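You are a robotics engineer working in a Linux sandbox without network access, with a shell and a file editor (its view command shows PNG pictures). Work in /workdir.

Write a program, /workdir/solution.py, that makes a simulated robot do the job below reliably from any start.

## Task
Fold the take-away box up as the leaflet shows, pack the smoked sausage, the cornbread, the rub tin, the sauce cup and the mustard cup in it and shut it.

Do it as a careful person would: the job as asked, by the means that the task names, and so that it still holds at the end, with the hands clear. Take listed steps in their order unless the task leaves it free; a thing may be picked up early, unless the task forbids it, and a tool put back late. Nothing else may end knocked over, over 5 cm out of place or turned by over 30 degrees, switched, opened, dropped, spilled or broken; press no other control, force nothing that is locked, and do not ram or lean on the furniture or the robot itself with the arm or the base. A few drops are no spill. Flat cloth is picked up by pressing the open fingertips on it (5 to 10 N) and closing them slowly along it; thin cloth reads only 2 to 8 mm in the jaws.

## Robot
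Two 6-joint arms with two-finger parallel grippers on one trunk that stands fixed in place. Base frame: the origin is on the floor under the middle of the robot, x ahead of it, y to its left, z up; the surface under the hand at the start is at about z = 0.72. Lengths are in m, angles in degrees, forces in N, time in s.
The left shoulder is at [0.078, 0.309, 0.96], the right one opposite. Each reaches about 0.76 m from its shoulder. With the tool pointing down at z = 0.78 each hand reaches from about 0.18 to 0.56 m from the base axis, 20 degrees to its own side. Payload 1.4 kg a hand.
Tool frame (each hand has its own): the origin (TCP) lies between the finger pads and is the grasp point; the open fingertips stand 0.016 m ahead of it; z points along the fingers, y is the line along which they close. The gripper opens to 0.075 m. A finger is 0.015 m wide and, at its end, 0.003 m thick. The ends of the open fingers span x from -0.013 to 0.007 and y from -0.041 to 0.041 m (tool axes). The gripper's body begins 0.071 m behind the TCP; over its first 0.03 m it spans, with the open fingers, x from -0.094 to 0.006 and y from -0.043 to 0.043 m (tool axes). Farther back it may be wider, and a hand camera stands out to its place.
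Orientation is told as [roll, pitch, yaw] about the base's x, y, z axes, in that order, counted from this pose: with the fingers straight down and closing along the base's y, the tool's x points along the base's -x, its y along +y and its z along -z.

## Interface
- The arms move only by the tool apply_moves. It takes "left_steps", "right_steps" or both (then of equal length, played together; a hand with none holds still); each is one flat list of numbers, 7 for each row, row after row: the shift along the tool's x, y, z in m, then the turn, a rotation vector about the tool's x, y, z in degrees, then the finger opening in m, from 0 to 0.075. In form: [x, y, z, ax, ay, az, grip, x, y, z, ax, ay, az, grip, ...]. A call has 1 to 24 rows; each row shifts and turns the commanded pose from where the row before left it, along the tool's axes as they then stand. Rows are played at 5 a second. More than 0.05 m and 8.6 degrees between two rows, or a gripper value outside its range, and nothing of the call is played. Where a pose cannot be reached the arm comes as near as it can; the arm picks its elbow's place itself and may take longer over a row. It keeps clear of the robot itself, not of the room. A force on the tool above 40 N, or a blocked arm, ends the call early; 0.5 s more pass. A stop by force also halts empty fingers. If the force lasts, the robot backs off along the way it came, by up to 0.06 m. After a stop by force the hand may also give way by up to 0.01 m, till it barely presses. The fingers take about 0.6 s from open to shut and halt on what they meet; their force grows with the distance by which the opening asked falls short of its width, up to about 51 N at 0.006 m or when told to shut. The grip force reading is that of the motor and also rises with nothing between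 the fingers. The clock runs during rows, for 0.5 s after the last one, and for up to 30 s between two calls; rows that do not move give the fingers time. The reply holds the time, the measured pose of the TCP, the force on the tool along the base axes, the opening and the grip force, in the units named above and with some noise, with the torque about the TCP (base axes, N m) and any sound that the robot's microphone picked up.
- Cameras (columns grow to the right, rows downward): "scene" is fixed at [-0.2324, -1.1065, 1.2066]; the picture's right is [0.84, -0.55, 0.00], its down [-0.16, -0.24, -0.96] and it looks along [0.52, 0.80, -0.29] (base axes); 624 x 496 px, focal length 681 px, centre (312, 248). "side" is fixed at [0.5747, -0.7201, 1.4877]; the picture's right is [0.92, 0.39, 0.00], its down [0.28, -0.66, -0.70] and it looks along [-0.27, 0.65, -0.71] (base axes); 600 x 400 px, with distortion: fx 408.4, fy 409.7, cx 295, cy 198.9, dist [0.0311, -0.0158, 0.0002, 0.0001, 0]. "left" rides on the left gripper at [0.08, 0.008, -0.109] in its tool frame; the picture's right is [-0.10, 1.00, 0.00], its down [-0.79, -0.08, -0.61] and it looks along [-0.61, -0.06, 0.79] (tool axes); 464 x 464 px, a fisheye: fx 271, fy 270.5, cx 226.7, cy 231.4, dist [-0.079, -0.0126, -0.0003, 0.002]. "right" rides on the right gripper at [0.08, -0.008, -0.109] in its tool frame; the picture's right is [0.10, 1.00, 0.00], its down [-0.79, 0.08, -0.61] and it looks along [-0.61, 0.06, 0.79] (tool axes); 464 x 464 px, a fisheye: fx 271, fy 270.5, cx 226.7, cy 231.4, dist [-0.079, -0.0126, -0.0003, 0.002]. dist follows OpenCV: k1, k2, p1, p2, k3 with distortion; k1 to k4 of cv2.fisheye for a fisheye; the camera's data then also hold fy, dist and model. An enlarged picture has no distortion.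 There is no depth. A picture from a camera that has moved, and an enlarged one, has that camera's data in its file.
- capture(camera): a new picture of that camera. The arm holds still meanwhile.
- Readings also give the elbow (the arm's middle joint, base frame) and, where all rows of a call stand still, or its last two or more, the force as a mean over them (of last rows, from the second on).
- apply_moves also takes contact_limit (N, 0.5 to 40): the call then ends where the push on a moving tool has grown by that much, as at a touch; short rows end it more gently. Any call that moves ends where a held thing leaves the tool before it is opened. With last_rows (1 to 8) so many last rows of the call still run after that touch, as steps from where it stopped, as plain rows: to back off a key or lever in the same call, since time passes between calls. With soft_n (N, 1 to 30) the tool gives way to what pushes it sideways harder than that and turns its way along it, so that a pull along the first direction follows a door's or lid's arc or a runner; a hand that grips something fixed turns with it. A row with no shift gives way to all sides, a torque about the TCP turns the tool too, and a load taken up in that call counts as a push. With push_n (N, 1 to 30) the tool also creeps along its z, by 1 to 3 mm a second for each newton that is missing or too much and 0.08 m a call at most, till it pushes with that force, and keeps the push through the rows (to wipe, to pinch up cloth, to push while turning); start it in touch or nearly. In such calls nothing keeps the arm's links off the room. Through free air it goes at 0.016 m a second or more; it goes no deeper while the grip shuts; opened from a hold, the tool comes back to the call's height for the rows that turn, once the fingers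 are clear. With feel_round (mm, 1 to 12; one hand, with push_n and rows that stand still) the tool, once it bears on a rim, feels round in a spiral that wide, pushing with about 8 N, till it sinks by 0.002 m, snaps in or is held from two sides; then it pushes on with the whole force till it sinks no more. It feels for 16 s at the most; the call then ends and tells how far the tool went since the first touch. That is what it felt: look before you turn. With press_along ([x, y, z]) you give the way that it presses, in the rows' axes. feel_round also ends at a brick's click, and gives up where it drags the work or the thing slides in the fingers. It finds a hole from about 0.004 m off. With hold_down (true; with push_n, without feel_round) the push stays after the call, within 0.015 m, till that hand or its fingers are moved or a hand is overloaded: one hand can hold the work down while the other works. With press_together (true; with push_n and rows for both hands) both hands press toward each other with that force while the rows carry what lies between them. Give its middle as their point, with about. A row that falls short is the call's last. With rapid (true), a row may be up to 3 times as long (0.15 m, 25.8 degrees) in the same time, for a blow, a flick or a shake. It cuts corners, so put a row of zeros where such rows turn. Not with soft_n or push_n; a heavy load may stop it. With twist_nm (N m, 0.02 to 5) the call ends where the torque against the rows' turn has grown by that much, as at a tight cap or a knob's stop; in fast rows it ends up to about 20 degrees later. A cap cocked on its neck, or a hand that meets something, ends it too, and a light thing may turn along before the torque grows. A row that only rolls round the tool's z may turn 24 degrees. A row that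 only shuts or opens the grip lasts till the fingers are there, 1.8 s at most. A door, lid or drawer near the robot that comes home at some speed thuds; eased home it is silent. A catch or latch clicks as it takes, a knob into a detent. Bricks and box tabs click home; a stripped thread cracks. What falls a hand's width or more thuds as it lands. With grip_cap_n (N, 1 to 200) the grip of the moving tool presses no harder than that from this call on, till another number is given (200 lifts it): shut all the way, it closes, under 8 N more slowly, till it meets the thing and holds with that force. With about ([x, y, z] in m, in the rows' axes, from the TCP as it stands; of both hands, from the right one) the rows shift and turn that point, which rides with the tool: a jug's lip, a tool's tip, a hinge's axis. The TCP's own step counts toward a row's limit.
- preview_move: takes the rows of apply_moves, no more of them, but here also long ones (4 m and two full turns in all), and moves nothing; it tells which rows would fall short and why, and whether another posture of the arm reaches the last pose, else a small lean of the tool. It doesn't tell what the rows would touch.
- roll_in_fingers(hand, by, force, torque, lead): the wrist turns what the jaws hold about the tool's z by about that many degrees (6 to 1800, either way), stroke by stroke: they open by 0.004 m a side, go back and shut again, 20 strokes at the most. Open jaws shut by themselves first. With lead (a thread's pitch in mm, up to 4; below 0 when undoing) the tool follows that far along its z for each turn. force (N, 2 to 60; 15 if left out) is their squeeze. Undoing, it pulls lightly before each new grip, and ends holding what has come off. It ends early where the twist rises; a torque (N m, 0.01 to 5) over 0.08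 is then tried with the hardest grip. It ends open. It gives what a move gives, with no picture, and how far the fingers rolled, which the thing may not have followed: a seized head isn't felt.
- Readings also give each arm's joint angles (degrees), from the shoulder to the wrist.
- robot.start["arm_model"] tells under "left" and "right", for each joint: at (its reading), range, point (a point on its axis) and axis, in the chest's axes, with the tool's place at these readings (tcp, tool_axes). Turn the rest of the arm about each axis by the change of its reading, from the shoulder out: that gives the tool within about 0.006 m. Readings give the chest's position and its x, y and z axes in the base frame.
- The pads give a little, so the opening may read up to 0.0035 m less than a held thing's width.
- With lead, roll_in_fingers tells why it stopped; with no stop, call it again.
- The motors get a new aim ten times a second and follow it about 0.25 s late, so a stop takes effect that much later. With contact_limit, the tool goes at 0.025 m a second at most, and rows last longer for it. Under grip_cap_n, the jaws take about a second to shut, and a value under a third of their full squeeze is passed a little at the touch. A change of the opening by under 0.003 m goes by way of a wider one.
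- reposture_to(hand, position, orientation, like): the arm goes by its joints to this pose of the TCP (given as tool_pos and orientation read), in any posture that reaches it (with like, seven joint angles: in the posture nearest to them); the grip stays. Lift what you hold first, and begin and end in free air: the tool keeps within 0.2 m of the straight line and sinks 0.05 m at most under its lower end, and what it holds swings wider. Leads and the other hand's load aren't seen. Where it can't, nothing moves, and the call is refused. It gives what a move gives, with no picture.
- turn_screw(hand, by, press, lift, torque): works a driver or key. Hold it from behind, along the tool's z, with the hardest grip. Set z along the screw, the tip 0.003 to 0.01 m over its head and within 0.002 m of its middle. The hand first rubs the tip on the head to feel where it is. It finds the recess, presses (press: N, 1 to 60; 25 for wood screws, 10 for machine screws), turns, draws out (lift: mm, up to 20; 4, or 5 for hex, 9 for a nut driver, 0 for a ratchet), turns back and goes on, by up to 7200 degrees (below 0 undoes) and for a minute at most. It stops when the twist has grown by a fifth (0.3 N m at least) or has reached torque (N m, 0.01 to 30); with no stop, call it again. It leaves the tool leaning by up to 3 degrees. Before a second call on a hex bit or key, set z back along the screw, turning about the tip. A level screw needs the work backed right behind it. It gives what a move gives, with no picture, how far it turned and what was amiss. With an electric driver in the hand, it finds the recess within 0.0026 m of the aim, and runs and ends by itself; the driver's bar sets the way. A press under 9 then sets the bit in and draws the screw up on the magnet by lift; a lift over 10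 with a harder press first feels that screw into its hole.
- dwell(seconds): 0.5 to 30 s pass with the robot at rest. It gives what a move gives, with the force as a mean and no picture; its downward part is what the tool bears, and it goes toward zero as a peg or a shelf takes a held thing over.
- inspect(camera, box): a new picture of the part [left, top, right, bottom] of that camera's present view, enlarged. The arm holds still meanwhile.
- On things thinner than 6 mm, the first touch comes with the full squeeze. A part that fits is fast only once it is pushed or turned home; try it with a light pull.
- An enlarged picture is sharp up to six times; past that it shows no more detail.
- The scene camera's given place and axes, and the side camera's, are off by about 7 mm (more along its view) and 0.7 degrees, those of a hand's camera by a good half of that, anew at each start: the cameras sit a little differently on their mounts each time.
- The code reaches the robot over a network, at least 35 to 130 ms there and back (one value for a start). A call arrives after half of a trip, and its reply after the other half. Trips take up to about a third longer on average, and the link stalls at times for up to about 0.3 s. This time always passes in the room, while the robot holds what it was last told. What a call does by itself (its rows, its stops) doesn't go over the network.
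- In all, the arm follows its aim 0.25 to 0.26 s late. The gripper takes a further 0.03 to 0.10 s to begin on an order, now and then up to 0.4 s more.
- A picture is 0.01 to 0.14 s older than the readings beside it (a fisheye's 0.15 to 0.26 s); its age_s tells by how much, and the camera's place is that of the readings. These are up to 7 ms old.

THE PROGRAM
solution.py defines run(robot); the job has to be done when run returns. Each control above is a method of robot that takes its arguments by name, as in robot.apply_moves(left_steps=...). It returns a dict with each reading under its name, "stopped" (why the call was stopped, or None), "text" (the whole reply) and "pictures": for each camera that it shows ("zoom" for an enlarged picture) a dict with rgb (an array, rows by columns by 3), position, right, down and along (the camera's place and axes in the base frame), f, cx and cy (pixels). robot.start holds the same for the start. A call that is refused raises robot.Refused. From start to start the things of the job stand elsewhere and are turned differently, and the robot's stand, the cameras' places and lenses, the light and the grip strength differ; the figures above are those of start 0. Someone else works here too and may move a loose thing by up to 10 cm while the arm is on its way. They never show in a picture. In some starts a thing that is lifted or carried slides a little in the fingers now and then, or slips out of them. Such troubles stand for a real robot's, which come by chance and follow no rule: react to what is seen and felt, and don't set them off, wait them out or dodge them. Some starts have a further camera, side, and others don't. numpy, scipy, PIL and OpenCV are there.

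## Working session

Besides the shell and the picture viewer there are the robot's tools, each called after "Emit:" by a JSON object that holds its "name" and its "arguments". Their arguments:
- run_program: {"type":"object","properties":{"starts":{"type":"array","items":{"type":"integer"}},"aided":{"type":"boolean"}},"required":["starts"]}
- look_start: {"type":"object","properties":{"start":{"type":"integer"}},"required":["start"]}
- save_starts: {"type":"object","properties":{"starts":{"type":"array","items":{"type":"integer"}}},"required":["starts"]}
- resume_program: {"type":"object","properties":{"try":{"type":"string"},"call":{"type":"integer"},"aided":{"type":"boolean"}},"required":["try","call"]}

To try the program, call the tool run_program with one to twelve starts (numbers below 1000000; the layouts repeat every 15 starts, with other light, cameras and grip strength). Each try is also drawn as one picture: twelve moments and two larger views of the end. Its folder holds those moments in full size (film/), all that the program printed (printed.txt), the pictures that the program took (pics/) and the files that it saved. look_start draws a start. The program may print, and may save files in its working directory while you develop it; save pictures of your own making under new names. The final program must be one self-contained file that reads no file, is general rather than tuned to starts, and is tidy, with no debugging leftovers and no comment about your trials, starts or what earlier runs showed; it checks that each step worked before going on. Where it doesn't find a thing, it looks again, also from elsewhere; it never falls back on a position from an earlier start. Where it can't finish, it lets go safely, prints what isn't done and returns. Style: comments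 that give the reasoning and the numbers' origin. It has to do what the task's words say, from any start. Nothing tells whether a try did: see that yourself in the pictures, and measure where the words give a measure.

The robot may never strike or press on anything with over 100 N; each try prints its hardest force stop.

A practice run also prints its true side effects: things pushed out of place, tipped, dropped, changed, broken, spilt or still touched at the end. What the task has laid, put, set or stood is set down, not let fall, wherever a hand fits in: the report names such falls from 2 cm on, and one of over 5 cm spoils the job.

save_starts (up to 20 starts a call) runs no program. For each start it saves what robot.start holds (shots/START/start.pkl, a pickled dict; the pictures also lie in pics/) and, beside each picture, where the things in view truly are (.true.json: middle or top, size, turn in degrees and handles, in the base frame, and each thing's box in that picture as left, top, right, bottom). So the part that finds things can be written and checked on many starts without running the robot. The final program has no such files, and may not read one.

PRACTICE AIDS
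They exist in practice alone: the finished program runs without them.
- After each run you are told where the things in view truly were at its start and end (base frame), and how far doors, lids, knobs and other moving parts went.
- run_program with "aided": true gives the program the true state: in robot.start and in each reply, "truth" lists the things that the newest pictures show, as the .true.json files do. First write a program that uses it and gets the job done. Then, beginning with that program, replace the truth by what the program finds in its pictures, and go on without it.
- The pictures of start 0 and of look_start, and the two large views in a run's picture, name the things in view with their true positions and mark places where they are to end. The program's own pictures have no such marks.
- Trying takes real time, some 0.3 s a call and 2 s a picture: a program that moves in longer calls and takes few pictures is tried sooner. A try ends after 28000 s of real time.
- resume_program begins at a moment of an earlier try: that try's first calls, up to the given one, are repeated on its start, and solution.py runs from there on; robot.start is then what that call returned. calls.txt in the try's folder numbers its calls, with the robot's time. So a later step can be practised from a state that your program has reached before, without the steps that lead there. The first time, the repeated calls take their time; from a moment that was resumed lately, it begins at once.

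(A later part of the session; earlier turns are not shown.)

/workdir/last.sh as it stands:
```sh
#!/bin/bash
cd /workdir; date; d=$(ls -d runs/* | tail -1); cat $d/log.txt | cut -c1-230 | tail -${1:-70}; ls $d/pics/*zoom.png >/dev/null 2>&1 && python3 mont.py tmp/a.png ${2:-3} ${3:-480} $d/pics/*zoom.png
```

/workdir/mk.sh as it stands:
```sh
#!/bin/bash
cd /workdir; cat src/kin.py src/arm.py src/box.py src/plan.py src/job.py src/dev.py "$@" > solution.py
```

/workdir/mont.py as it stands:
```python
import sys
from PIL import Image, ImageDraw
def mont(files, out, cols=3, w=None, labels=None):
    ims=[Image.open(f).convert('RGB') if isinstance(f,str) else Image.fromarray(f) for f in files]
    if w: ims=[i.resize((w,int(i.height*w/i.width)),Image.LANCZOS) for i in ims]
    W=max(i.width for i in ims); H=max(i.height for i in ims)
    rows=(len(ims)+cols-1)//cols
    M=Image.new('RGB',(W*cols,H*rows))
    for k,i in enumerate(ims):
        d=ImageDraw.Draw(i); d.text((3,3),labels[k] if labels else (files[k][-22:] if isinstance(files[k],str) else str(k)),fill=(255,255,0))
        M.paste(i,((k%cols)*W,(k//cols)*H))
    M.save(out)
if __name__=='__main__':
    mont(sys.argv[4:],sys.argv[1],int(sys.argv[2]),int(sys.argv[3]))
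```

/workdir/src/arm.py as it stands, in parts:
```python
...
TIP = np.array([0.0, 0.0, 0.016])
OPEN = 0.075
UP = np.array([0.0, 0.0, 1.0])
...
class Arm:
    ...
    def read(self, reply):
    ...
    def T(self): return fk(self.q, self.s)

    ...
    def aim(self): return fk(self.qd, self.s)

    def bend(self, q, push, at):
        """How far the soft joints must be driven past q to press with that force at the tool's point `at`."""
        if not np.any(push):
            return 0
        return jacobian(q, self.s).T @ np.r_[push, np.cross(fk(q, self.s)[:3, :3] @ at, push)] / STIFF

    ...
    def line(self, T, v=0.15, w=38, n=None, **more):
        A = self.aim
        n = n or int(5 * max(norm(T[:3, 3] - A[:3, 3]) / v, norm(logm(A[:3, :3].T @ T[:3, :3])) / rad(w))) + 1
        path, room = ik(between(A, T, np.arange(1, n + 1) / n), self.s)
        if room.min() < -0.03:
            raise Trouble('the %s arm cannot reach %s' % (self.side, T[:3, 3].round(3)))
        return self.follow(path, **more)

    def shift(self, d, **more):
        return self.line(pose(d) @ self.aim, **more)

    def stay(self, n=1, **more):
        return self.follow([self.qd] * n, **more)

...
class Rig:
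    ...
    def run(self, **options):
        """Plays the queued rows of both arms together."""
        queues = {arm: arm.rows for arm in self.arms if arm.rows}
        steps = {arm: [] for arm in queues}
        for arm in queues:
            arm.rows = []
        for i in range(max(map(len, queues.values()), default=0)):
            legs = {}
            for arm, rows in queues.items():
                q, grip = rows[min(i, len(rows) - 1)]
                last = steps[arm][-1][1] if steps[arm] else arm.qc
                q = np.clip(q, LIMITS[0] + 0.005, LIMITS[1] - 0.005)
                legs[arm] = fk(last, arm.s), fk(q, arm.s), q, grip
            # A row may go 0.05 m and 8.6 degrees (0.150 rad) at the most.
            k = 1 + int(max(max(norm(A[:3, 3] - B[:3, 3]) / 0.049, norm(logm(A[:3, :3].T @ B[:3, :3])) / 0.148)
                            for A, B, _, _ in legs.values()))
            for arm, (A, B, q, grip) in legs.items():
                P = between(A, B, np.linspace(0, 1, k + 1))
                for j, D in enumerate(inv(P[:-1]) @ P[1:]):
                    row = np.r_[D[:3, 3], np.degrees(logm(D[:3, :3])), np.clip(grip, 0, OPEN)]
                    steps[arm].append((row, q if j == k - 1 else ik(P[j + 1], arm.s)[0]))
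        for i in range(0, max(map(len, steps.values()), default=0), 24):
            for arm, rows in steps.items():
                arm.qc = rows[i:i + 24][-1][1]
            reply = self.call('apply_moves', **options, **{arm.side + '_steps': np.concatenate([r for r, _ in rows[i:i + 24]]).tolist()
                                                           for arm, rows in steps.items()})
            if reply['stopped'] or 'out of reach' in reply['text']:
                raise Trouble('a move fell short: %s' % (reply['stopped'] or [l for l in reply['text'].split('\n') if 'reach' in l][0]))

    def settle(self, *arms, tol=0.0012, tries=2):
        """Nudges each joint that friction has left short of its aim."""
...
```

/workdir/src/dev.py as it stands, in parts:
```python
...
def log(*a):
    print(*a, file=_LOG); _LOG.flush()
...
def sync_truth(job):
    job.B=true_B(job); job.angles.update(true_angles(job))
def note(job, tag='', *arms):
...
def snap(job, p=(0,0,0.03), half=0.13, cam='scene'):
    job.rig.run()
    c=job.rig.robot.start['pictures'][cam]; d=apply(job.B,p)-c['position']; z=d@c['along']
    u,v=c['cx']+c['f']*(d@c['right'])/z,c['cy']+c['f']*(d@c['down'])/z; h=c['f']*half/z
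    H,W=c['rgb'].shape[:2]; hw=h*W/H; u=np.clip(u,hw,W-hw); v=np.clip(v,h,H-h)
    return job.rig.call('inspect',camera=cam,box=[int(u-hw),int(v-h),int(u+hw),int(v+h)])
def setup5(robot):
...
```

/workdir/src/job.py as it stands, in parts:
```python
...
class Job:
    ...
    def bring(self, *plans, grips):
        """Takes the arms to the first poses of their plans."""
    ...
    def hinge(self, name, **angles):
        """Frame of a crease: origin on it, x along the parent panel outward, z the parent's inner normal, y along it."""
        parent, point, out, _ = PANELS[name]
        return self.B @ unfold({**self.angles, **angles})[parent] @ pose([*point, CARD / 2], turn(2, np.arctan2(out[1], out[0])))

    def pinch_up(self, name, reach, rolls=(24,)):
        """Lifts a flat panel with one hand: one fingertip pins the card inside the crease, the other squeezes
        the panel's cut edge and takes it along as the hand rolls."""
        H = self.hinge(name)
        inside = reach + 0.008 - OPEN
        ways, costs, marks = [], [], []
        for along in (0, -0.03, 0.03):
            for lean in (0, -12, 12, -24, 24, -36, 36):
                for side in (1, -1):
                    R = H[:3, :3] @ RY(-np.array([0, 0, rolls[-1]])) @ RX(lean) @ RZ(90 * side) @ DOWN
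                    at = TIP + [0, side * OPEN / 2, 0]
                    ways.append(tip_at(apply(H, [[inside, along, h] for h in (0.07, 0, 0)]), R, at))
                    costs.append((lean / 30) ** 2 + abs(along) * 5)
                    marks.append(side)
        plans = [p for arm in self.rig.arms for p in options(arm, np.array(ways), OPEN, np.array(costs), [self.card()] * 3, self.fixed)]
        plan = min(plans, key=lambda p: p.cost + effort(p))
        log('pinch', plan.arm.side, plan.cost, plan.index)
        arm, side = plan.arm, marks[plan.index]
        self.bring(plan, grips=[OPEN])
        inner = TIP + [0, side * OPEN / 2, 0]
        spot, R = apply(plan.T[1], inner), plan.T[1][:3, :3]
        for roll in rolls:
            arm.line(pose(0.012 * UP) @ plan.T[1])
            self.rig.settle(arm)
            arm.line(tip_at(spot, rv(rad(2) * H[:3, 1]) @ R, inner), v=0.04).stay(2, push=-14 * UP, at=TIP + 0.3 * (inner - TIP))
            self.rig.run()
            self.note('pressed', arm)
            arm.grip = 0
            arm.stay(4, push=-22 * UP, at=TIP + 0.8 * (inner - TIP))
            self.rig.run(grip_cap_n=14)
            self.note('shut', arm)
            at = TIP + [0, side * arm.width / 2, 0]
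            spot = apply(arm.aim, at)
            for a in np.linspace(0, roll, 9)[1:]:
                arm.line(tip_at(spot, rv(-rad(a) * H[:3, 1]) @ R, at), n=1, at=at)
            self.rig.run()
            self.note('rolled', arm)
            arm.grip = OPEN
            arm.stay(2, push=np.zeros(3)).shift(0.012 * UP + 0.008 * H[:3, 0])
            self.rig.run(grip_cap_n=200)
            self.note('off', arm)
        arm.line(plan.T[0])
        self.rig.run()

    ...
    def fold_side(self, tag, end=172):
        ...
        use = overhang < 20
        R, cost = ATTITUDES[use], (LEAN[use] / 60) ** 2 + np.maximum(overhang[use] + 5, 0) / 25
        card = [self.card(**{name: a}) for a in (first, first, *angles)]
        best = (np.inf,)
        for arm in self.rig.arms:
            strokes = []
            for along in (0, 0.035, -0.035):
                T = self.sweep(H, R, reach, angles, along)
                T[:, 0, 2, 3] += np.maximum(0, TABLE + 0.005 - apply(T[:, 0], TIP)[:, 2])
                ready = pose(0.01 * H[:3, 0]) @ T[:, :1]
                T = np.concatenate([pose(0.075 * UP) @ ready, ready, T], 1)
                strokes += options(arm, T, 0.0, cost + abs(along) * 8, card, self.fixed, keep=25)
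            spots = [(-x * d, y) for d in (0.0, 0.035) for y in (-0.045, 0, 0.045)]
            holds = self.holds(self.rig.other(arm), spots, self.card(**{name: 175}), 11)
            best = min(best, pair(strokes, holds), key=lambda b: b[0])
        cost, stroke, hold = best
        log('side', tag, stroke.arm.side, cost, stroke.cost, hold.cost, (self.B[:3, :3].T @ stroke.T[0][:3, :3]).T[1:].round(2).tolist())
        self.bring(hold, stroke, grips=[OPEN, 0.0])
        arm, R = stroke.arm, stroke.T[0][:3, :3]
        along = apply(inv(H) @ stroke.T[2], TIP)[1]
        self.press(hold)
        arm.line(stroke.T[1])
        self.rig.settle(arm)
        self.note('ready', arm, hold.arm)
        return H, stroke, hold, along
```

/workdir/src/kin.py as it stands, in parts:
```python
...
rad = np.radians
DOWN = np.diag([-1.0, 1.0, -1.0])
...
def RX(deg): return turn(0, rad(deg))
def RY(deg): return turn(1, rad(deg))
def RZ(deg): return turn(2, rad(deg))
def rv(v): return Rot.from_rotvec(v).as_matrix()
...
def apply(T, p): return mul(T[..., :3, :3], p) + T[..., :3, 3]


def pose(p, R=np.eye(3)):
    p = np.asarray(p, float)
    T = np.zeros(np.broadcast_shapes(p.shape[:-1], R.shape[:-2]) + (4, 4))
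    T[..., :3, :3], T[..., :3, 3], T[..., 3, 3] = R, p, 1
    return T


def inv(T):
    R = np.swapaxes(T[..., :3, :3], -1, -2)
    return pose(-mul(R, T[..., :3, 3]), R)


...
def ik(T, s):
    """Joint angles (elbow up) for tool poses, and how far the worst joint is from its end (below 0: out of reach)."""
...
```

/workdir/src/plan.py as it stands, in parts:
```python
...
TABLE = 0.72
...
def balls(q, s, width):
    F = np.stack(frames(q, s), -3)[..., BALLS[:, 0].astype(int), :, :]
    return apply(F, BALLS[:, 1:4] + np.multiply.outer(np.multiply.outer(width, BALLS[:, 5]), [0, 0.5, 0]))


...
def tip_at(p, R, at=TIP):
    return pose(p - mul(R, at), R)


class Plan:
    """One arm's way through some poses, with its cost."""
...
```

```bash
cd /workdir && python3 - <<'E'
s=open('src/job.py').read()
s=s.replace("arm.stay(4, push=-22 * UP","arm.stay(4, push=-18 * UP")
s=s.replace("""n=1, at=at)
            self.rig.run()
            self.note('rolled', arm)""","""n=1, at=at)
                if a % 6 < .1: self.rig.run(); self.note('rolled', arm); log('   ', np.degrees(arm.qc - arm.qr).round(1), np.degrees(arm.bend(arm.qd, arm.push, at)).round(1))""")
open('src/job.py','w').write(s)
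s=open('src/arm.py').read()
s=s.replace("""            if reply['stopped'] or""","""            if reply['stopped']:
                for arm in steps:
                    arm.qc, arm.qd, arm.push = arm.qr, arm.q, np.zeros(3)
            if reply['stopped'] or""")
open('src/arm.py','w').write(s)
E
./mk.sh t8.py
```

```text
(no output)
```

Emit:
{"name": "run_program", "arguments": {"starts": [5], "aided": true}}

```text
start 5: the program ran to its end; ended at 44 s after 27 calls; force stops 1, the hardest at 40 N; side effects: none; picture: runs/019_start5/film.png
truly, at the start (base frame, m): take-away box middle [0.45, -0.016, 0.721], turned -175.0 degrees; smoked sausage middle [0.361, 0.318, 0.739], turned 168.0 degrees; take-away box inside top [0.45, -0.018, 0.723], turned -175.0 degrees; cornbread middle [0.479, 0.293, 0.741], turned 78.0 degrees; rub tin middle [0.501, -0.447, 0.739], turned -97.0 degrees; sauce cup middle [0.332, -0.426, 0.742], turned -97.0 degrees; mustard cup middle [0.416, -0.437, 0.742], turned -97.0 degrees; take-away box right lid wing middle [0.352, -0.255, 0.721], turned to 0.0 degrees (shut 90.0, open 0.0); take-away box lid flap middle [0.478, -0.347, 0.721], turned to 0.0 degrees (shut 90.0, open 0.0); take-away box lid middle [0.469, -0.242, 0.721], turned to 0.0 degrees (shut 90.0, open 0.0); sauce board middle [0.416, -0.437, 0.724], turned -97.0 degrees; take-away box right front ear middle [0.313, 0.087, 0.721], turned to -0.0 degrees (shut 90.0, open 0.0); take-away box right back ear middle [0.332, -0.142, 0.721], turned to 0.0 degrees (shut 90.0, open 0.0); take-away box right side middle [0.322, -0.027, 0.721], turned to 0.0 degrees (shut 90.0, open 0.0); take-away box back wall middle [0.46, -0.132, 0.721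], turned to -0.0 degrees (shut 90.0, open 0.0); take-away box left lid wing middle [0.587, -0.235, 0.721], turned to 0.0 degrees (shut 90.0, open 0.0)
truly, at the end (base frame, m): take-away box middle [0.44, -0.015, 0.721], turned -174.0 degrees; smoked sausage middle [0.361, 0.318, 0.739], turned 168.0 degrees; take-away box inside top [0.44, -0.017, 0.723], turned -174.0 degrees; cornbread middle [0.479, 0.293, 0.741], turned 78.0 degrees; rub tin middle [0.501, -0.447, 0.739], turned -97.0 degrees; sauce cup middle [0.332, -0.426, 0.742], turned -97.0 degrees; mustard cup middle [0.416, -0.437, 0.742], turned -97.0 degrees; take-away box right back ear middle [0.325, -0.143, 0.724], turned to 0.2 degrees (shut 90.0, open 0.0); take-away box right side middle [0.312, -0.029, 0.724], turned to 5.7 degrees (shut 90.0, open 0.0); take-away box front wall middle [0.427, 0.1, 0.722], turned to 0.1 degrees (shut 90.0, open 0.0); take-away box left side middle [0.567, -0.001, 0.722], turned to 0.0 degrees (shut 90.0, open 0.0); take-away box wall top middle [0.424, 0.13, 0.722], turned to -0.0 degrees (shut 90.0, open 0.0); take-away box left front ear middle [0.554, 0.113, 0.722], turned to -0.0 degrees (shut 90.0, open 0.0); take-away box inner wall middle [0.421, 0.159, 0.722], turned to -0.0 degrees (shut 90.0, open 0.0); take-away box back wall middle [0.452, -0.13, 0.722], turned to 0.1 degrees (shut 90.0, open 0.0); take-away box right front ear middle [0.3, 0.086, 0.724], turned to 0.2 degrees (shut 90.0, open 0.0)
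truly, parts that move: take-away box right lid wing turns from 90 (shut) to 0 (open) degrees: 0 at the start, 0 to 0.4 on the way, 0.4 at the end; take-away box lid flap turns from 90 (shut) to 0 (open) degrees: 0 at the start, 0 to 0 on the way, 0 at the end; take-away box lid turns from 90 (shut) to 0 (open) degrees: 0 at the start, -0.1 to 0 on the way, -0.1 at the end; take-away box right front ear turns from 90 (shut) to 0 (open) degrees: -0 at the start, -0 to 0.2 on the way, 0.2 at the end; take-away box right back ear turns from 90 (shut) to 0 (open) degrees: 0 at the start, 0 to 0.2 on the way, 0.2 at the end; take-away box right side turns from 90 (shut) to 0 (open) degrees: 0 at the start, 0 to 18.1 on the way, 5.7 at the end; take-away box back wall turns from 90 (shut) to 0 (open) degrees: -0 at the start, -0 to 0.2 on the way, 0.1 at the end; take-away box left lid wing turns from 90 (shut) to 0 (open) degrees: 0 at the start, 0 to 0 on the way, 0 at the end
```

```bash
cd /workdir && ./last.sh 110 4 380
```

```text
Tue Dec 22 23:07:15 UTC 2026
pinch right 0.0 1
7 pressed | r 93,2,-0/168,2,-3 e 5,2,-2 F 1,-1,17 w75 g0 |  | dB 0,0 0
8 shut | r 95,3,-2/163,3,-4 e 6,4,-3 F -0,-1,23 w68 g10 |  | dB 2,1 0
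9 rolled | r 95,2,-1/162,2,6 e 6,3,-3 F 3,-1,20 w68 g14 | side+=11 | dB 2,1 0
    [-1.2  6.3  2.  -2.1 -5.  -2.2] [ 0.   5.9  3.1 -2.4 -3.1 -0.6]
10 rolled | r 94,2,-1/160,2,13 e 5,3,-3 F 2,-0,20 w67 g11 | side+=18 | dB 2,1 0
    [-1.2  6.6  1.5 -3.4 -4.4 -2.6] [ 0.   5.9  2.9 -4.2 -2.2 -1.1]
11 rolled | r 102,3,-1/129,4,8 e -5,3,-8 F -3,0,16 w28 g0 | side+=7 | dB 3,-0 0
    [-0.   5.7  2.2 -4.2 -2.6 -1.4] [ 0.   6.   2.7 -6.  -1.3 -1.6]
12 rolled | r 101,4,-1/113,4,3 e -11,4,-14 F -1,1,16 w12 g0 |  | dB 4,-0 0
    [ 0.1  5.6  1.5 -4.3 -2.9 -1.9] [ 0.   6.   2.5 -8.  -0.5 -2.2]
13 off | r 101,1,8/168,0,41 e 8,0,-3 F -3,-2,-1 w74 g0 |  | dB 4,-0 0
16 pressed | r 87,3,2/161,2,-0 e 2,4,1 F -3,-0,20 w74 g0 | side+=1 | dB 6,-1 1 z2 t1
17 shut | r 111,4,-2/164,3,-2 e 15,5,-2 F 1,-2,24 w53 g9 |  | dB 6,-1 1
18 rolled | r 110,2,-1/151,2,4 e 8,4,-2 F 2,-1,21 w41 g0 | side+=6 | dB 6,-1 1
    [-0.9  6.3  1.9 -3.2 -3.8 -2. ] [ 0.   5.8  3.  -2.9 -2.7 -0.6]
19 rolled | r 111,3,-1 e -7,3,-7 F -1,-1,17 w0 g0 |  | dB 10,-2 1
    [ 0.   5.7  2.2 -2.7 -3.4 -0.7] [ 0.   5.8  2.8 -4.7 -1.8 -1.1]
20 rolled | r 110,4,-1 e -7,5,-10 F -1,1,17 w0 g0 |  | dB 10,-2 1
    [-0.   5.8  1.4 -3.7 -2.9 -1.4] [ 0.   5.8  2.6 -6.6 -0.9 -1.6]
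21 rolled | r 109,4,-1 e -7,4,-13 F -0,0,17 w0 g0 |  | dB 11,-2 1
    [-0.   5.4  1.4 -5.6 -2.  -1.9] [ 0.   5.8  2.4 -8.5 -0.2 -2.2]
22 off | r 103,1,5/169,-1,40 e 12,0,-2 F -3,-1,-2 w75 g0 |  | dB 10,-2 1
side + right 1.2251305669398702 0.9031576085520393 0.033493649053890295 [[0.96, -0.17, -0.22], [-0.28, -0.52, -0.81]]
Traceback (most recent call last):
  File "solution.py", line 640, in run
    try: main(robot)
         ~~~~^^^^^^^
  File "solution.py", line 647, in main
    H,stroke,hold,along=job.fold_side(tag); arm=stroke.arm; Rr=stroke.T[0][:3,:3]; log('cpu',time.process_time()-t0)
                        ~~~~~~~~~~~~~^^^^^
  File "solution.py", line 582, in fold_side
    self.rig.settle(arm)
    ~~~~~~~~~~~~~~~^^^^^
  File "solution.py", line 236, in settle
    self.run()
    ~~~~~~~~^^
  File "solution.py", line 232, in run
    raise Trouble('a move fell short: %s' % (reply['stopped'] or [l for l in reply['text'].split('\n') if 'reach' in l][0]))
<run_path>.Trouble: a move fell short: stopped in row 5 (right hand): the force on the tool passed its limit at 40 N (the readings are from after the stop); the commanded pose is now the measured one
```

View /workdir/runs/019_start5/film.png

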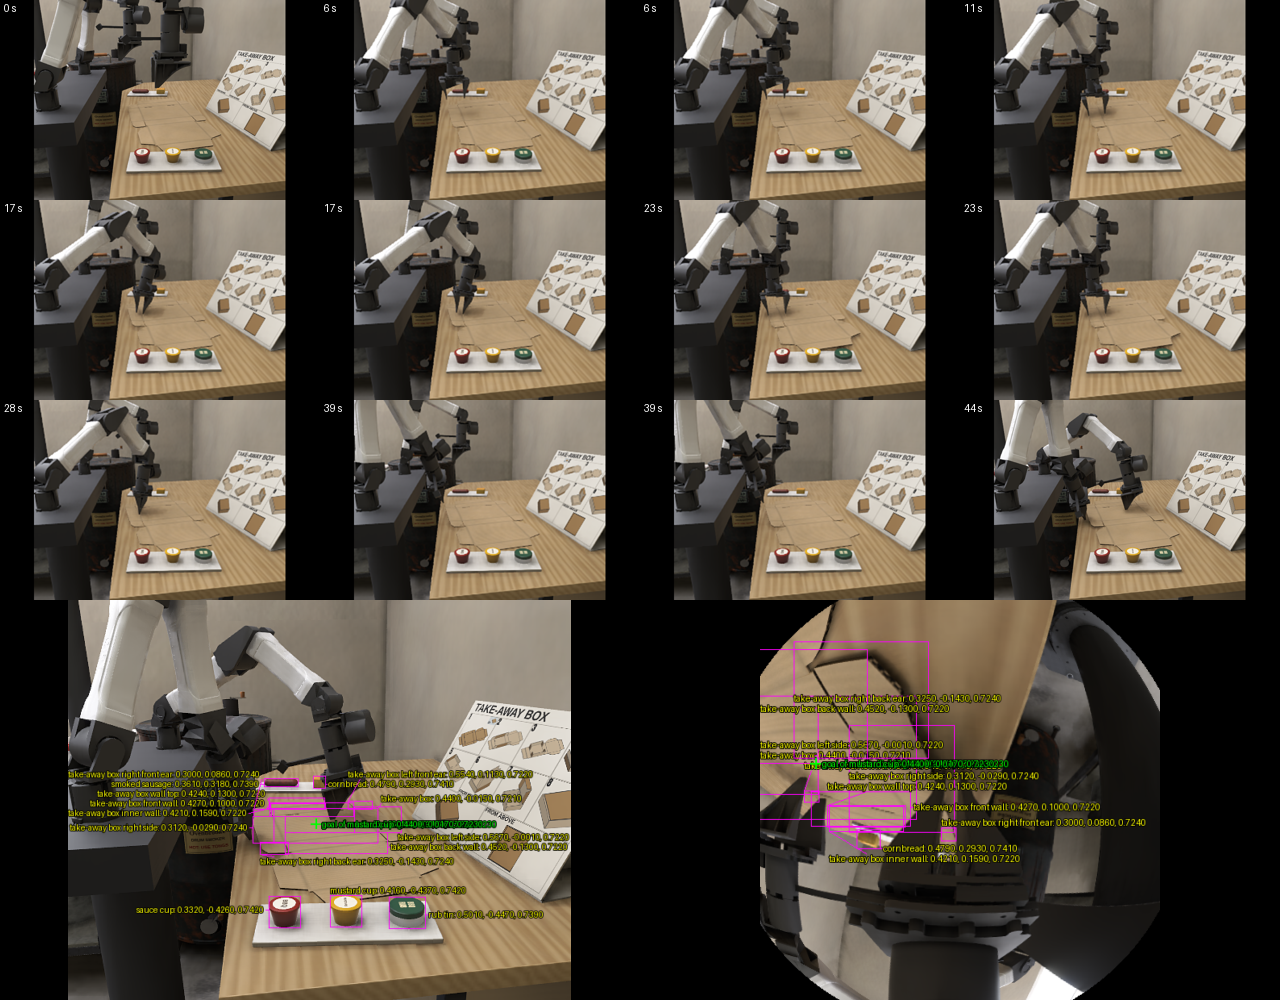

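```bash
cd /workdir && tail -8 runs/019_start5/calls.txt
```

```text
20 29.2 s apply_moves
21 30.2 s apply_moves
22 31.4 s apply_moves
23 32.7 s apply_moves
24 32.8 s inspect
25 39.4 s apply_moves
26 42.2 s apply_moves
27 43.7 s apply_moves
```

```bash
cd /workdir && python3 - <<'E'
s=open('src/job.py').read()
i=s.index("        for roll in rolls:"); j=s.index("        arm.line(plan.T[0])")
s=s[:i]+'''        for roll in rolls:
            sync_truth(self); D = self.hinge(name) @ inv(H); spot, R = apply(D @ plan.T[1], inner), (D @ plan.T[1])[:3, :3]
            arm.line(pose(0.02 * UP) @ D @ plan.T[1])
            self.rig.settle(arm)
            arm.line(tip_at(spot, rv(rad(2) * H[:3, 1]) @ R, inner), v=0.04).stay(2, push=-14 * UP, at=TIP + 0.3 * (inner - TIP))
            arm.grip = reach - 0.002
            arm.stay(2, push=-23 * UP, at=TIP + 0.8 * (inner - TIP)).stay(4)
            self.rig.run(grip_cap_n=17)
            self.note('shut', arm)
            at = TIP + [0, side * arm.width / 2, 0]
            spot = apply(arm.aim, at)
            arm.grip = arm.width - 0.008
            for a in np.linspace(0, roll, 6)[1:]:
                arm.line(tip_at(spot, rv(-rad(a) * H[:3, 1]) @ R, at), n=1, at=at, push=-(23 - 6 * a / roll) * UP)
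            self.rig.run()
            self.note('rolled', arm); log('   ', np.degrees(arm.qc - arm.qr).round(1), np.degrees(arm.bend(arm.qd, arm.push, at)).round(1))
            arm.grip = OPEN
            arm.stay(2, push=np.zeros(3)).shift(0.015 * UP + 0.008 * H[:3, 0])
            self.rig.run(grip_cap_n=200)
            self.note('off', arm)
'''+s[j:]
s=s.replace("inside = reach + 0.008 - OPEN","inside = reach + 0.011 - OPEN")
s=s.replace("T[:, 0, 2, 3] += np.maximum(0, TABLE + 0.005 - apply(T[:, 0], TIP)[:, 2])","T[..., 2, 3] += np.maximum(0, TABLE + 0.002 + np.abs(T[..., 2, :2]) @ [0.0065, 0.003] - apply(T, TIP)[..., 2])")
s=s.replace("        arm.line(stroke.T[1])\n","        arm.line(pose(0.012 * UP) @ stroke.T[1]).line(stroke.T[1], v=0.03)\n")
open('src/job.py','w').write(s)
E
./mk.sh t8.py
```

```text
(no output)
```

Emit:
{"name": "run_program", "arguments": {"starts": [5], "aided": true}}

```text
start 5: the program ran to its end; ended at 11 s after 7 calls; force stops 1, the hardest at 40 N; side effects: sampler is still touched; sampler right side is still touched; picture: runs/020_start5/film.png
truly, at the start (base frame, m): take-away box middle [0.45, -0.016, 0.721], turned -175.0 degrees; smoked sausage middle [0.361, 0.318, 0.739], turned 168.0 degrees; take-away box inside top [0.45, -0.018, 0.723], turned -175.0 degrees; cornbread middle [0.479, 0.293, 0.741], turned 78.0 degrees; rub tin middle [0.501, -0.447, 0.739], turned -97.0 degrees; sauce cup middle [0.332, -0.426, 0.742], turned -97.0 degrees; mustard cup middle [0.416, -0.437, 0.742], turned -97.0 degrees; take-away box right lid wing middle [0.352, -0.255, 0.721], turned to 0.0 degrees (shut 90.0, open 0.0); take-away box lid flap middle [0.478, -0.347, 0.721], turned to 0.0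 degrees (shut 90.0, open 0.0); take-away box lid middle [0.469, -0.242, 0.721], turned to 0.0 degrees (shut 90.0, open 0.0); sauce board middle [0.416, -0.437, 0.724], turned -97.0 degrees; take-away box right front ear middle [0.313, 0.087, 0.721], turned to -0.0 degrees (shut 90.0, open 0.0); take-away box right back ear middle [0.332, -0.142, 0.721], turned to 0.0 degrees (shut 90.0, open 0.0); take-away box right side middle [0.322, -0.027, 0.721], turned to 0.0 degrees (shut 90.0, open 0.0); take-away box back wall middle [0.46, -0.132, 0.721], turned to -0.0 degrees (shut 90.0, open 0.0); take-away box left lid wing middle [0.587, -0.235, 0.721], turned to 0.0 degrees (shut 90.0, open 0.0)
truly, at the end (base frame, m): take-away box middle [0.447, -0.017, 0.721], turned -175.0 degrees; smoked sausage middle [0.361, 0.318, 0.739], turned 168.0 degrees; take-away box inside top [0.447, -0.018, 0.723], turned -175.0 degrees; cornbread middle [0.479, 0.293, 0.741], turned 78.0 degrees; rub tin middle [0.501, -0.447, 0.739], turned -97.0 degrees; sauce cup middle [0.332, -0.426, 0.742], turned -97.0 degrees; mustard cup middle [0.416, -0.437, 0.742], turned -97.0 degrees; take-away box right side middle [0.319, -0.028, 0.722], turned to 0.2 degrees (shut 90.0, open 0.0); take-away box right back ear middle [0.329, -0.142, 0.722], turned to 0.1 degrees (shut 90.0, open 0.0); take-away box right front ear middle [0.309, 0.087, 0.722], turned to 0.0 degrees (shut 90.0, open 0.0); take-away box back wall middle [0.457, -0.132, 0.722], turned to 0.1 degrees (shut 90.0, open 0.0); take-away box front wall middle [0.437, 0.099, 0.722], turned to 0.0 degrees (shut 90.0, open 0.0); take-away box wall top middle [0.434, 0.128, 0.722], turned to -0.0 degrees (shut 90.0, open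 0.0); take-away box inner wall middle [0.431, 0.158, 0.722], turned to -0.0 degrees (shut 90.0, open 0.0); serving board middle [0.405, 0.308, 0.725], turned 78.0 degrees; take-away box right lid wing middle [0.349, -0.256, 0.722], turned to 0.0 degrees (shut 90.0, open 0.0)
truly, parts that move: take-away box right lid wing turns from 90 (shut) to 0 (open) degrees: 0 at the start, 0 to 0 on the way, 0 at the end; take-away box lid flap turns from 90 (shut) to 0 (open) degrees: 0 at the start, 0 to 0 on the way, 0 at the end; take-away box lid turns from 90 (shut) to 0 (open) degrees: 0 at the start, 0 to 0 on the way, 0 at the end; take-away box right front ear turns from 90 (shut) to 0 (open) degrees: -0 at the start, -0 to -0 on the way, 0 at the end; take-away box right back ear turns from 90 (shut) to 0 (open) degrees: 0 at the start, 0 to 0.1 on the way, 0.1 at the end; take-away box right side turns from 90 (shut) to 0 (open) degrees: 0 at the start, 0 to 0.2 on the way, 0.2 at the end; take-away box back wall turns from 90 (shut) to 0 (open) degrees: -0 at the start, -0 to 0.1 on the way, 0.1 at the end; take-away box left lid wing turns from 90 (shut) to 0 (open) degrees: 0 at the start, 0 to 0 on the way, 0 at the end
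```

```bash
cd /workdir && ./last.sh 110 4 380
```

```text
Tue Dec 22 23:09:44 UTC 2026
pinch right 0.0 1
Traceback (most recent call last):
  File "solution.py", line 641, in run
    try: main(robot)
         ~~~~^^^^^^^
  File "solution.py", line 647, in main
    t0=time.process_time(); job.pinch_up(name,0.053,(24,24)); snap(job); sync_truth(job)
                            ~~~~~~~~~~~~^^^^^^^^^^^^^^^^^^^^
  File "solution.py", line 506, in pinch_up
    self.rig.run(grip_cap_n=17)
    ~~~~~~~~~~~~^^^^^^^^^^^^^^^
  File "solution.py", line 232, in run
    raise Trouble('a move fell short: %s' % (reply['stopped'] or [l for l in reply['text'].split('\n') if 'reach' in l][0]))
<run_path>.Trouble: a move fell short: stopped in row 9 (right hand): the force on the tool passed its limit at 40 N (the readings are from after the stop); the commanded pose is now the measured one
```

```bash
cd /workdir && cat > t9.py <<'E'
def main(robot):
    job,rig,L,R=setup5(robot)
    Rr=RZ(-90)@DOWN; inner=TIP+[0,-OPEN/2,0]; arm=R
    def step(tag,**k):
        try: rig.run(**k); job.note(tag,arm); return True
        except Trouble as e: job.note(tag+' STOP '+str(e)[20:40],arm); log(rig.robot.last['text'][:900]); return False
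    for press,n,cap,target in ((23,2,17,0),(23,5,17,.051),(23,5,17,0),(18,2,17,.051)):
        sync_truth(job); T=job.B@tip_at(np.array([.1015+.053+.011-OPEN,0,.0015]),Rr,inner)
        arm.line(pose(.04*UP)@T,grip=OPEN).line(pose(.015*UP)@T); rig.settle(arm)
        arm.line(T,v=.04).stay(n,push=-14*UP,at=TIP+.3*(inner-TIP)); ok=step('p14')
        if ok: arm.stay(n,push=-press*UP,at=TIP+.8*(inner-TIP)); ok=step('p%d'%press)
        if ok: arm.grip=target; arm.stay(5); ok=step('shut %g'%target,grip_cap_n=cap)
        if ok:
            at=TIP+[0,-arm.width/2,0]; spot=apply(arm.aim,at); R0=arm.aim[:3,:3]; arm.grip=arm.width-.008
            for a in np.linspace(0,20,6)[1:]: arm.line(tip_at(spot,rv(-rad(a)*job.B[:3,1])@R0,at),n=1,at=at)
            step('rolled')
        arm.grip=OPEN; arm.stay(2,push=np.zeros(3)).shift(.03*UP); step('off',grip_cap_n=200)
E
./mk.sh t9.py
```

```text
(no output)
```

Emit:
{"name": "run_program", "arguments": {"starts": [5], "aided": true}}

```text
start 5: the program ran to its end; ended at 60 s after 33 calls; force stops 1, the hardest at 40 N; side effects: none; picture: runs/021_start5/film.png
truly, at the start (base frame, m): take-away box middle [0.45, -0.016, 0.721], turned -175.0 degrees; smoked sausage middle [0.361, 0.318, 0.739], turned 168.0 degrees; take-away box inside top [0.45, -0.018, 0.723], turned -175.0 degrees; cornbread middle [0.479, 0.293, 0.741], turned 78.0 degrees; rub tin middle [0.501, -0.447, 0.739], turned -97.0 degrees; sauce cup middle [0.332, -0.426, 0.742], turned -97.0 degrees; mustard cup middle [0.416, -0.437, 0.742], turned -97.0 degrees; take-away box right lid wing middle [0.352, -0.255, 0.721], turned to 0.0 degrees (shut 90.0, open 0.0); take-away box lid flap middle [0.478, -0.347, 0.721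], turned to 0.0 degrees (shut 90.0, open 0.0); take-away box lid middle [0.469, -0.242, 0.721], turned to 0.0 degrees (shut 90.0, open 0.0); sauce board middle [0.416, -0.437, 0.724], turned -97.0 degrees; take-away box right front ear middle [0.313, 0.087, 0.721], turned to -0.0 degrees (shut 90.0, open 0.0); take-away box right back ear middle [0.332, -0.142, 0.721], turned to 0.0 degrees (shut 90.0, open 0.0); take-away box right side middle [0.322, -0.027, 0.721], turned to 0.0 degrees (shut 90.0, open 0.0); take-away box back wall middle [0.46, -0.132, 0.721], turned to -0.0 degrees (shut 90.0, open 0.0); take-away box left lid wing middle [0.587, -0.235, 0.721], turned to 0.0 degrees (shut 90.0, open 0.0)
truly, at the end (base frame, m): take-away box middle [0.449, -0.016, 0.721], turned -175.0 degrees; smoked sausage middle [0.361, 0.318, 0.739], turned 168.0 degrees; take-away box inside top [0.449, -0.018, 0.723], turned -175.0 degrees; cornbread middle [0.479, 0.293, 0.741], turned 78.0 degrees; rub tin middle [0.501, -0.447, 0.739], turned -97.0 degrees; sauce cup middle [0.332, -0.426, 0.742], turned -97.0 degrees; mustard cup middle [0.416, -0.437, 0.742], turned -97.0 degrees; take-away box right side middle [0.321, -0.028, 0.722], turned to 0.6 degrees (shut 90.0, open 0.0); take-away box right back ear middle [0.331, -0.142, 0.722], turned to 0.2 degrees (shut 90.0, open 0.0); take-away box right front ear middle [0.311, 0.087, 0.722], turned to 0.0 degrees (shut 90.0, open 0.0); take-away box back wall middle [0.459, -0.132, 0.722], turned to 0.1 degrees (shut 90.0, open 0.0); take-away box front wall middle [0.439, 0.099, 0.722], turned to 0.0 degrees (shut 90.0, open 0.0); take-away box wall top middle [0.436, 0.129, 0.722], turned to -0.0 degrees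 (shut 90.0, open 0.0); take-away box inner wall middle [0.433, 0.158, 0.722], turned to -0.0 degrees (shut 90.0, open 0.0); serving board middle [0.405, 0.308, 0.725], turned 78.0 degrees; take-away box right lid wing middle [0.351, -0.256, 0.722], turned to 0.0 degrees (shut 90.0, open 0.0)
truly, parts that move: take-away box right lid wing turns from 90 (shut) to 0 (open) degrees: 0 at the start, 0 to 0 on the way, 0 at the end; take-away box lid flap turns from 90 (shut) to 0 (open) degrees: 0 at the start, 0 to 0 on the way, 0 at the end; take-away box lid turns from 90 (shut) to 0 (open) degrees: 0 at the start, 0 to 0 on the way, 0 at the end; take-away box right front ear turns from 90 (shut) to 0 (open) degrees: -0 at the start, -0 to -0 on the way, 0 at the end; take-away box right back ear turns from 90 (shut) to 0 (open) degrees: 0 at the start, 0 to 0.2 on the way, 0.2 at the end; take-away box right side turns from 90 (shut) to 0 (open) degrees: 0 at the start, 0 to 0.7 on the way, 0.6 at the end; take-away box back wall turns from 90 (shut) to 0 (open) degrees: -0 at the start, -0 to 0.1 on the way, 0.1 at the end; take-away box left lid wing turns from 90 (shut) to 0 (open) degrees: 0 at the start, 0 to 0 on the way, 0 at the end
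```

```bash
cd /workdir && ./last.sh 110 4 380
```

```text
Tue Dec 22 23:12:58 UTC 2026
6 p14 | r 92,-0,-0/167,-0,-2 e 2,-0,-3 F 1,-2,16 w75 g0 |  | dB 0,0 0
7 p23 | r 96,3,-5/171,3,-6 e 6,3,-7 F 3,-1,27 w75 g0 |  | dB 0,0 0
8 shut 0 STOP topped in row 1 (rig | r 91,-1,2/161,-1,-0 e 0,0,0 F 1,1,6 w71 g0 |  | dB 1,1 0
t: 11.0
left_tool_pos: [0.3292, 0.3619, 0.9271]
left_orientation: [0.4, 1.4, 1.0]
left_ft_force: [-0.7, 0.1, -0.7]
left_mean force: [1.93, 0.8, 0.57]
left_wrist_torque: [-0.02, 0.01, 0.0]
left_gripper_width: 0.075
left_gripper_force: 0.0
left_joint angles: [-11.0, 12.7, 0.0, 102.9, 65.7, 90.6, -10.0]
left_elbow: [0.1361, 0.3149, 1.218]
right_tool_pos: [0.3258, -0.0193, 0.7404]
right_orientation: [-3.4, 0.0, 95.1]
right_ft_force: [-0.5, -0.9, 5.8]
right_mean force: [-2.3, 1.38, 29.12]
right_wrist_torque: [0.05, -0.19, 0.0]
right_gripper_width: 0.0707
right_gripper_force: 0.0
right_joint angles: [52.1, 46.8, 0.0, 96.3, 34.5, 92.5, -43.1]
right_elbow: [0.1911, -0.1321, 1.141]
right joints allow a turn about the tool's z of: [170.0, -70.0]
chest position: [-0.0001, -0.0001, 0.9601]
chest axes: [[1.0, 0.0, 0.0001], [0.0, 1.0, 0.0], [-0.0001, 0.0, 1.0]]
stops so far: 1, the hardest at 40 N
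sto
9 off | r 93,1,28/168,1,26 e 3,2,-4 F -1,1,-1 w75 g0 |  | dB 0,1 0
13 p14 | r 96,3,-1/170,3,-0 e 5,3,-2 F 3,-2,20 w74 g0 |  | dB 0,0 0
14 p23 | r 100,6,-7/175,6,-6 e 10,6,-8 F 3,-3,28 w74 g0 |  | dB 0,0 0
15 shut 0.051 | r 101,5,-6/167,5,-7 e 6,5,-8 F 1,-3,29 w66 g14 |  | dB 0,0 0
16 rolled | r 98,3,-3/152,4,17 e -1,3,-6 F -1,-0,27 w58 g0 |  | dB 0,0 0
17 off | r 92,2,23/162,3,50 e 1,2,-6 F -0,0,-1 w75 g0 |  | dB 0,0 0
21 p14 | r 96,1,-1/171,1,1 e 5,1,-1 F 2,-3,21 w75 g0 |  | dB 0,0 0
22 p23 | r 101,4,-7/176,5,-5 e 10,4,-8 F 3,-1,31 w75 g0 |  | dB 0,0 0
23 shut 0 | r 102,5,-8/169,5,-7 e 7,5,-9 F 2,-2,30 w67 g14 |  | dB 0,0 0
24 rolled | r 96,2,-3/151,3,17 e -2,2,-6 F 0,-1,26 w58 g0 |  | dB 1,-0 0
25 off | r 88,0,25/158,1,50 e -2,1,-6 F -1,-2,-0 w75 g0 |  | dB 1,-0 0
29 p14 | r 96,1,-1/171,1,-0 e 6,1,-2 F 4,-2,23 w75 g0 |  | dB 0,0 0
30 p18 | r 99,2,-3/174,3,-2 e 9,3,-4 F 2,-2,26 w75 g0 |  | dB 0,0 0
31 shut 0.051 | r 100,2,-3/166,3,-3 e 5,2,-4 F 1,-1,26 w66 g14 |  | dB 0,0 0
32 rolled | r 96,2,-2/150,3,17 e -3,2,-5 F -0,-1,22 w57 g0 |  | dB -0,-1 0
33 off | r 94,4,22/164,4,49 e 3,3,-8 F 0,-0,-1 w75 g0 |  | dB -0,-1 0
```

```bash
cd /workdir
cat > t9.py <<'E'
def main(robot):
    job,rig,L,R=setup5(robot)
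    def step(tag,**k):
        try: rig.run(**k); job.note(tag,arm); return True
        except Trouble as e: job.note(tag+' STOP '+str(e)[20:40],arm); return False
    for name,reach,arm,side,p1,cap1,target,p2,cap2,n in (('side+',.053,R,-1,14,7,.05,20,14,5),('wing+',.045,R,-1,16,14,.045,20,14,5),('wing-',.045,R,1,14,7,0,20,14,5),
            ('side-',.053,L,-1,16,14,0,20,14,5),('inner',.0507,L,1,16,14,.048,20,14,5),('side+',.053,R,-1,16,14,.05,20,14,5)):
        sync_truth(job); H=job.hinge(name); inner=TIP+[0,side*OPEN/2,0]
        T=H@tip_at(np.array([reach+.009-OPEN,0,0]),RY(2)@RX(0)@RZ(90*side)@DOWN,inner)
        if name=='wing-': T=H@tip_at(np.array([reach+.009-OPEN,0,0]),RY(2)@RX(-20)@RZ(90*side)@DOWN,inner)
        if name=='side-': T=H@tip_at(np.array([reach+.009-OPEN,0,0]),RY(2)@RX(-30)@RZ(90*side)@DOWN,inner)
        q,room=ik(np.array([pose(.06*UP)@T,T]),arm.s); log(name,np.degrees(room))
        if room.min()<0: continue
        job.bring(Plan(arm,None,q,balls(q,arm.s,OPEN),0,0),grips=[OPEN])
        arm.line(pose(.018*UP)@T); rig.settle(arm)
        arm.line(T,v=.04).stay(3,push=-p1*UP,at=TIP+.4*(inner-TIP)); ok=step('p')
        if ok: arm.grip=target; arm.stay(5); ok=step('shut %g'%target,grip_cap_n=cap1)
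        if ok:
            at=TIP+[0,side*arm.width/2,0]; spot=apply(arm.aim,at); R0=arm.aim[:3,:3]
            arm.stay(2,push=-p2*UP,at=TIP+.8*(at-TIP)); ok=step('p2',grip_cap_n=cap2)
        if ok:
            for a in np.linspace(0,22,n+1)[1:]: arm.line(tip_at(spot,rv(-rad(a)*H[:3,1])@R0,at),n=1,at=at)
            step('rolled')
        arm.grip=OPEN; arm.stay(2,push=np.zeros(3)).shift(.05*UP+.01*H[:3,0]); step('off',grip_cap_n=200); snap(job,(0,.08,0),.2); job.note()
E
./mk.sh t9.py
```

```text
(no output)
```

Emit:
{"name": "run_program", "arguments": {"starts": [5], "aided": true}}

```text
start 5: the program ran to its end; ended at 56 s after 32 calls; force stops 0; side effects: none; picture: runs/022_start5/film.png
truly, at the start (base frame, m): take-away box middle [0.45, -0.016, 0.721], turned -175.0 degrees; smoked sausage middle [0.361, 0.318, 0.739], turned 168.0 degrees; take-away box inside top [0.45, -0.018, 0.723], turned -175.0 degrees; cornbread middle [0.479, 0.293, 0.741], turned 78.0 degrees; rub tin middle [0.501, -0.447, 0.739], turned -97.0 degrees; sauce cup middle [0.332, -0.426, 0.742], turned -97.0 degrees; mustard cup middle [0.416, -0.437, 0.742], turned -97.0 degrees; take-away box right lid wing middle [0.352, -0.255, 0.721], turned to 0.0 degrees (shut 90.0, open 0.0); take-away box lid flap middle [0.478, -0.347, 0.721], turned to 0.0 degrees (shut 90.0, open 0.0); take-away box lid middle [0.469, -0.242, 0.721], turned to 0.0 degrees (shut 90.0, open 0.0); sauce board middle [0.416, -0.437, 0.724], turned -97.0 degrees; take-away box right front ear middle [0.313, 0.087, 0.721], turned to -0.0 degrees (shut 90.0, open 0.0); take-away box right back ear middle [0.332, -0.142, 0.721], turned to 0.0 degrees (shut 90.0, open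 0.0); take-away box right side middle [0.322, -0.027, 0.721], turned to 0.0 degrees (shut 90.0, open 0.0); take-away box back wall middle [0.46, -0.132, 0.721], turned to -0.0 degrees (shut 90.0, open 0.0); take-away box left lid wing middle [0.587, -0.235, 0.721], turned to 0.0 degrees (shut 90.0, open 0.0)
truly, at the end (base frame, m): take-away box middle [0.446, -0.017, 0.721], turned -175.0 degrees; smoked sausage middle [0.361, 0.318, 0.739], turned 168.0 degrees; take-away box inside top [0.446, -0.019, 0.723], turned -175.0 degrees; cornbread middle [0.479, 0.293, 0.741], turned 78.0 degrees; rub tin middle [0.501, -0.447, 0.739], turned -97.0 degrees; sauce cup middle [0.332, -0.426, 0.742], turned -97.0 degrees; mustard cup middle [0.416, -0.437, 0.742], turned -97.0 degrees; take-away box right side middle [0.319, -0.028, 0.728], turned to 13.1 degrees (shut 90.0, open 0.0); take-away box right front ear middle [0.31, 0.087, 0.728], turned to 0.0 degrees (shut 90.0, open 0.0); take-away box right back ear middle [0.329, -0.142, 0.728], turned to 0.1 degrees (shut 90.0, open 0.0); take-away box front wall middle [0.437, 0.098, 0.722], turned to 0.2 degrees (shut 90.0, open 0.0); take-away box back wall middle [0.456, -0.132, 0.722], turned to 0.0 degrees (shut 90.0, open 0.0); take-away box wall top middle [0.434, 0.128, 0.722], turned to -0.0 degrees (shut 90.0, open 0.0); serving board middle [0.405, 0.308, 0.725], turned 78.0 degrees; take-away box inner wall middle [0.432, 0.157, 0.722], turned to -0.0 degrees (shut 90.0, open 0.0); take-away box right lid wing middle [0.348, -0.256, 0.723], turned to 5.2 degrees (shut 90.0, open 0.0)
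truly, parts that move: take-away box right lid wing turns from 90 (shut) to 0 (open) degrees: 0 at the start, 0 to 5.2 on the way, 5.2 at the end; take-away box lid flap turns from 90 (shut) to 0 (open) degrees: 0 at the start, 0 to 0.1 on the way, 0.1 at the end; take-away box lid turns from 90 (shut) to 0 (open) degrees: 0 at the start, -0.1 to 0.1 on the way, 0.1 at the end; take-away box right front ear turns from 90 (shut) to 0 (open) degrees: -0 at the start, -0 to -0 on the way, 0 at the end; take-away box right back ear turns from 90 (shut) to 0 (open) degrees: 0 at the start, 0 to 0.1 on the way, 0.1 at the end; take-away box right side turns from 90 (shut) to 0 (open) degrees: 0 at the start, 0 to 37.8 on the way, 13.1 at the end; take-away box back wall turns from 90 (shut) to 0 (open) degrees: -0 at the start, -0.1 to 0.1 on the way, 0 at the end; take-away box left lid wing turns from 90 (shut) to 0 (open) degrees: 0 at the start, 0 to 0 on the way, 0 at the end
```

```bash
cd /workdir && ./last.sh 110 4 380
```

```text
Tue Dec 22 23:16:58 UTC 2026
side+ [43.6994 53.7603]
7 p | r 91,2,-0/166,1,-3 e 2,2,-2 F 2,-2,18 w75 g0 |  | dB 0,0 0
8 shut 0.05 | r 96,2,-0/163,1,-3 e 5,2,-2 F 3,-3,17 w67 g13 |  | dB 1,1 0
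9 p2 | r 99,4,-3/165,3,-4 e 7,4,-4 F 1,-3,26 w67 g12 |  | dB 1,1 0
10 rolled | r 98,2,-2/156,1,20 e 4,2,-4 F 2,1,22 w62 g9 | side+=28 | dB 1,1 0
11 off | r 97,-7,49/167,-6,75 e -1,-5,-1 F -1,-2,1 w75 g0 | side+=8 | dB 1,1 0
12  | |  | dB 1,1 0
wing+ [40.0262 40.0262]
17 p | r 83,227,-2/158,227,-4 e 7,-3,-3 F 2,-0,22 w75 g0 |  | dB 0,0 0
18 shut 0.045 | r 84,227,-2/151,228,-4 e 5,-3,-3 F 1,-1,22 w68 g13 |  | dB 1,-0 0
19 p2 | r 87,229,-3/155,229,-5 e 9,-1,-5 F 1,0,26 w68 g13 |  | dB 1,-0 0
20 rolled | r 85,228,-2/128,229,13 e -4,-2,-8 F 0,-1,17 w46 g0 | wing+=5 | dB 1,-0 0
21 off | r 81,229,54/151,230,78 e -5,-0,3 F -1,-0,-1 w75 g0 |  | dB 1,-0 0
22  | |  | dB 1,-0 0
wing- [-22.6885 -21.6679]
side- [-24.785  -22.6467]
inner [-33.2886 -33.2886]
side+ [43.9889 54.0937]
27 p | r 93,2,-1/167,3,-3 e 4,3,-2 F 3,-2,22 w74 g0 |  | dB 0,0 0
28 shut 0.05 | r 92,3,-1/162,3,-3 e 3,3,-2 F 3,-2,22 w70 g11 |  | dB 2,-0 0
29 p2 | r 94,4,-3/164,5,-5 e 5,5,-4 F 2,-2,26 w70 g11 |  | dB 2,-0 0
30 rolled | r 91,3,-2/154,4,21 e 1,3,-4 F 1,-0,23 w67 g8 | side+=38 | dB 2,-0 0
31 off | r 96,-3,53/167,-3,78 e -0,-3,2 F -2,-1,0 w75 g0 | side+=13 | dB 2,-0 0
32  | |  | dB 2,-0 0
```

```bash
cd /workdir && python3 - <<'E'
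s=open('src/job.py').read()
i=s.index("            arm.line(tip_at(spot, rv(rad(2)"); j=s.index("            arm.grip = OPEN\n")
s=s[:i]+'''            arm.line(tip_at(spot, rv(rad(2) * H[:3, 1]) @ R, inner), v=0.04).stay(3, push=-14 * UP, at=TIP + 0.4 * (inner - TIP)).stay(1)
            arm.grip = reach - 0.003
            arm.stay(5)
            self.rig.run(grip_cap_n=15)
            self.note('shut', arm)
            at = TIP + [0, side * arm.width / 2, 0]
            spot, R = apply(arm.aim, at), arm.aim[:3, :3]
            arm.stay(2, push=-20 * UP, at=TIP + 0.8 * (at - TIP))
            for a in np.linspace(0, roll, 8)[1:]:
                arm.line(tip_at(spot, rv(-rad(a) * H[:3, 1]) @ R, at), n=1, at=at)
            self.rig.run()
            self.note('rolled', arm)
'''+s[j:]
s=s.replace("inside = reach + 0.011 - OPEN","inside = reach + 0.010 - OPEN")
open('src/job.py','w').write(s)
E
sed -i 's/(24,24)/(20,26)/' t8.py; ./mk.sh t8.py
```

```text
(no output)
```

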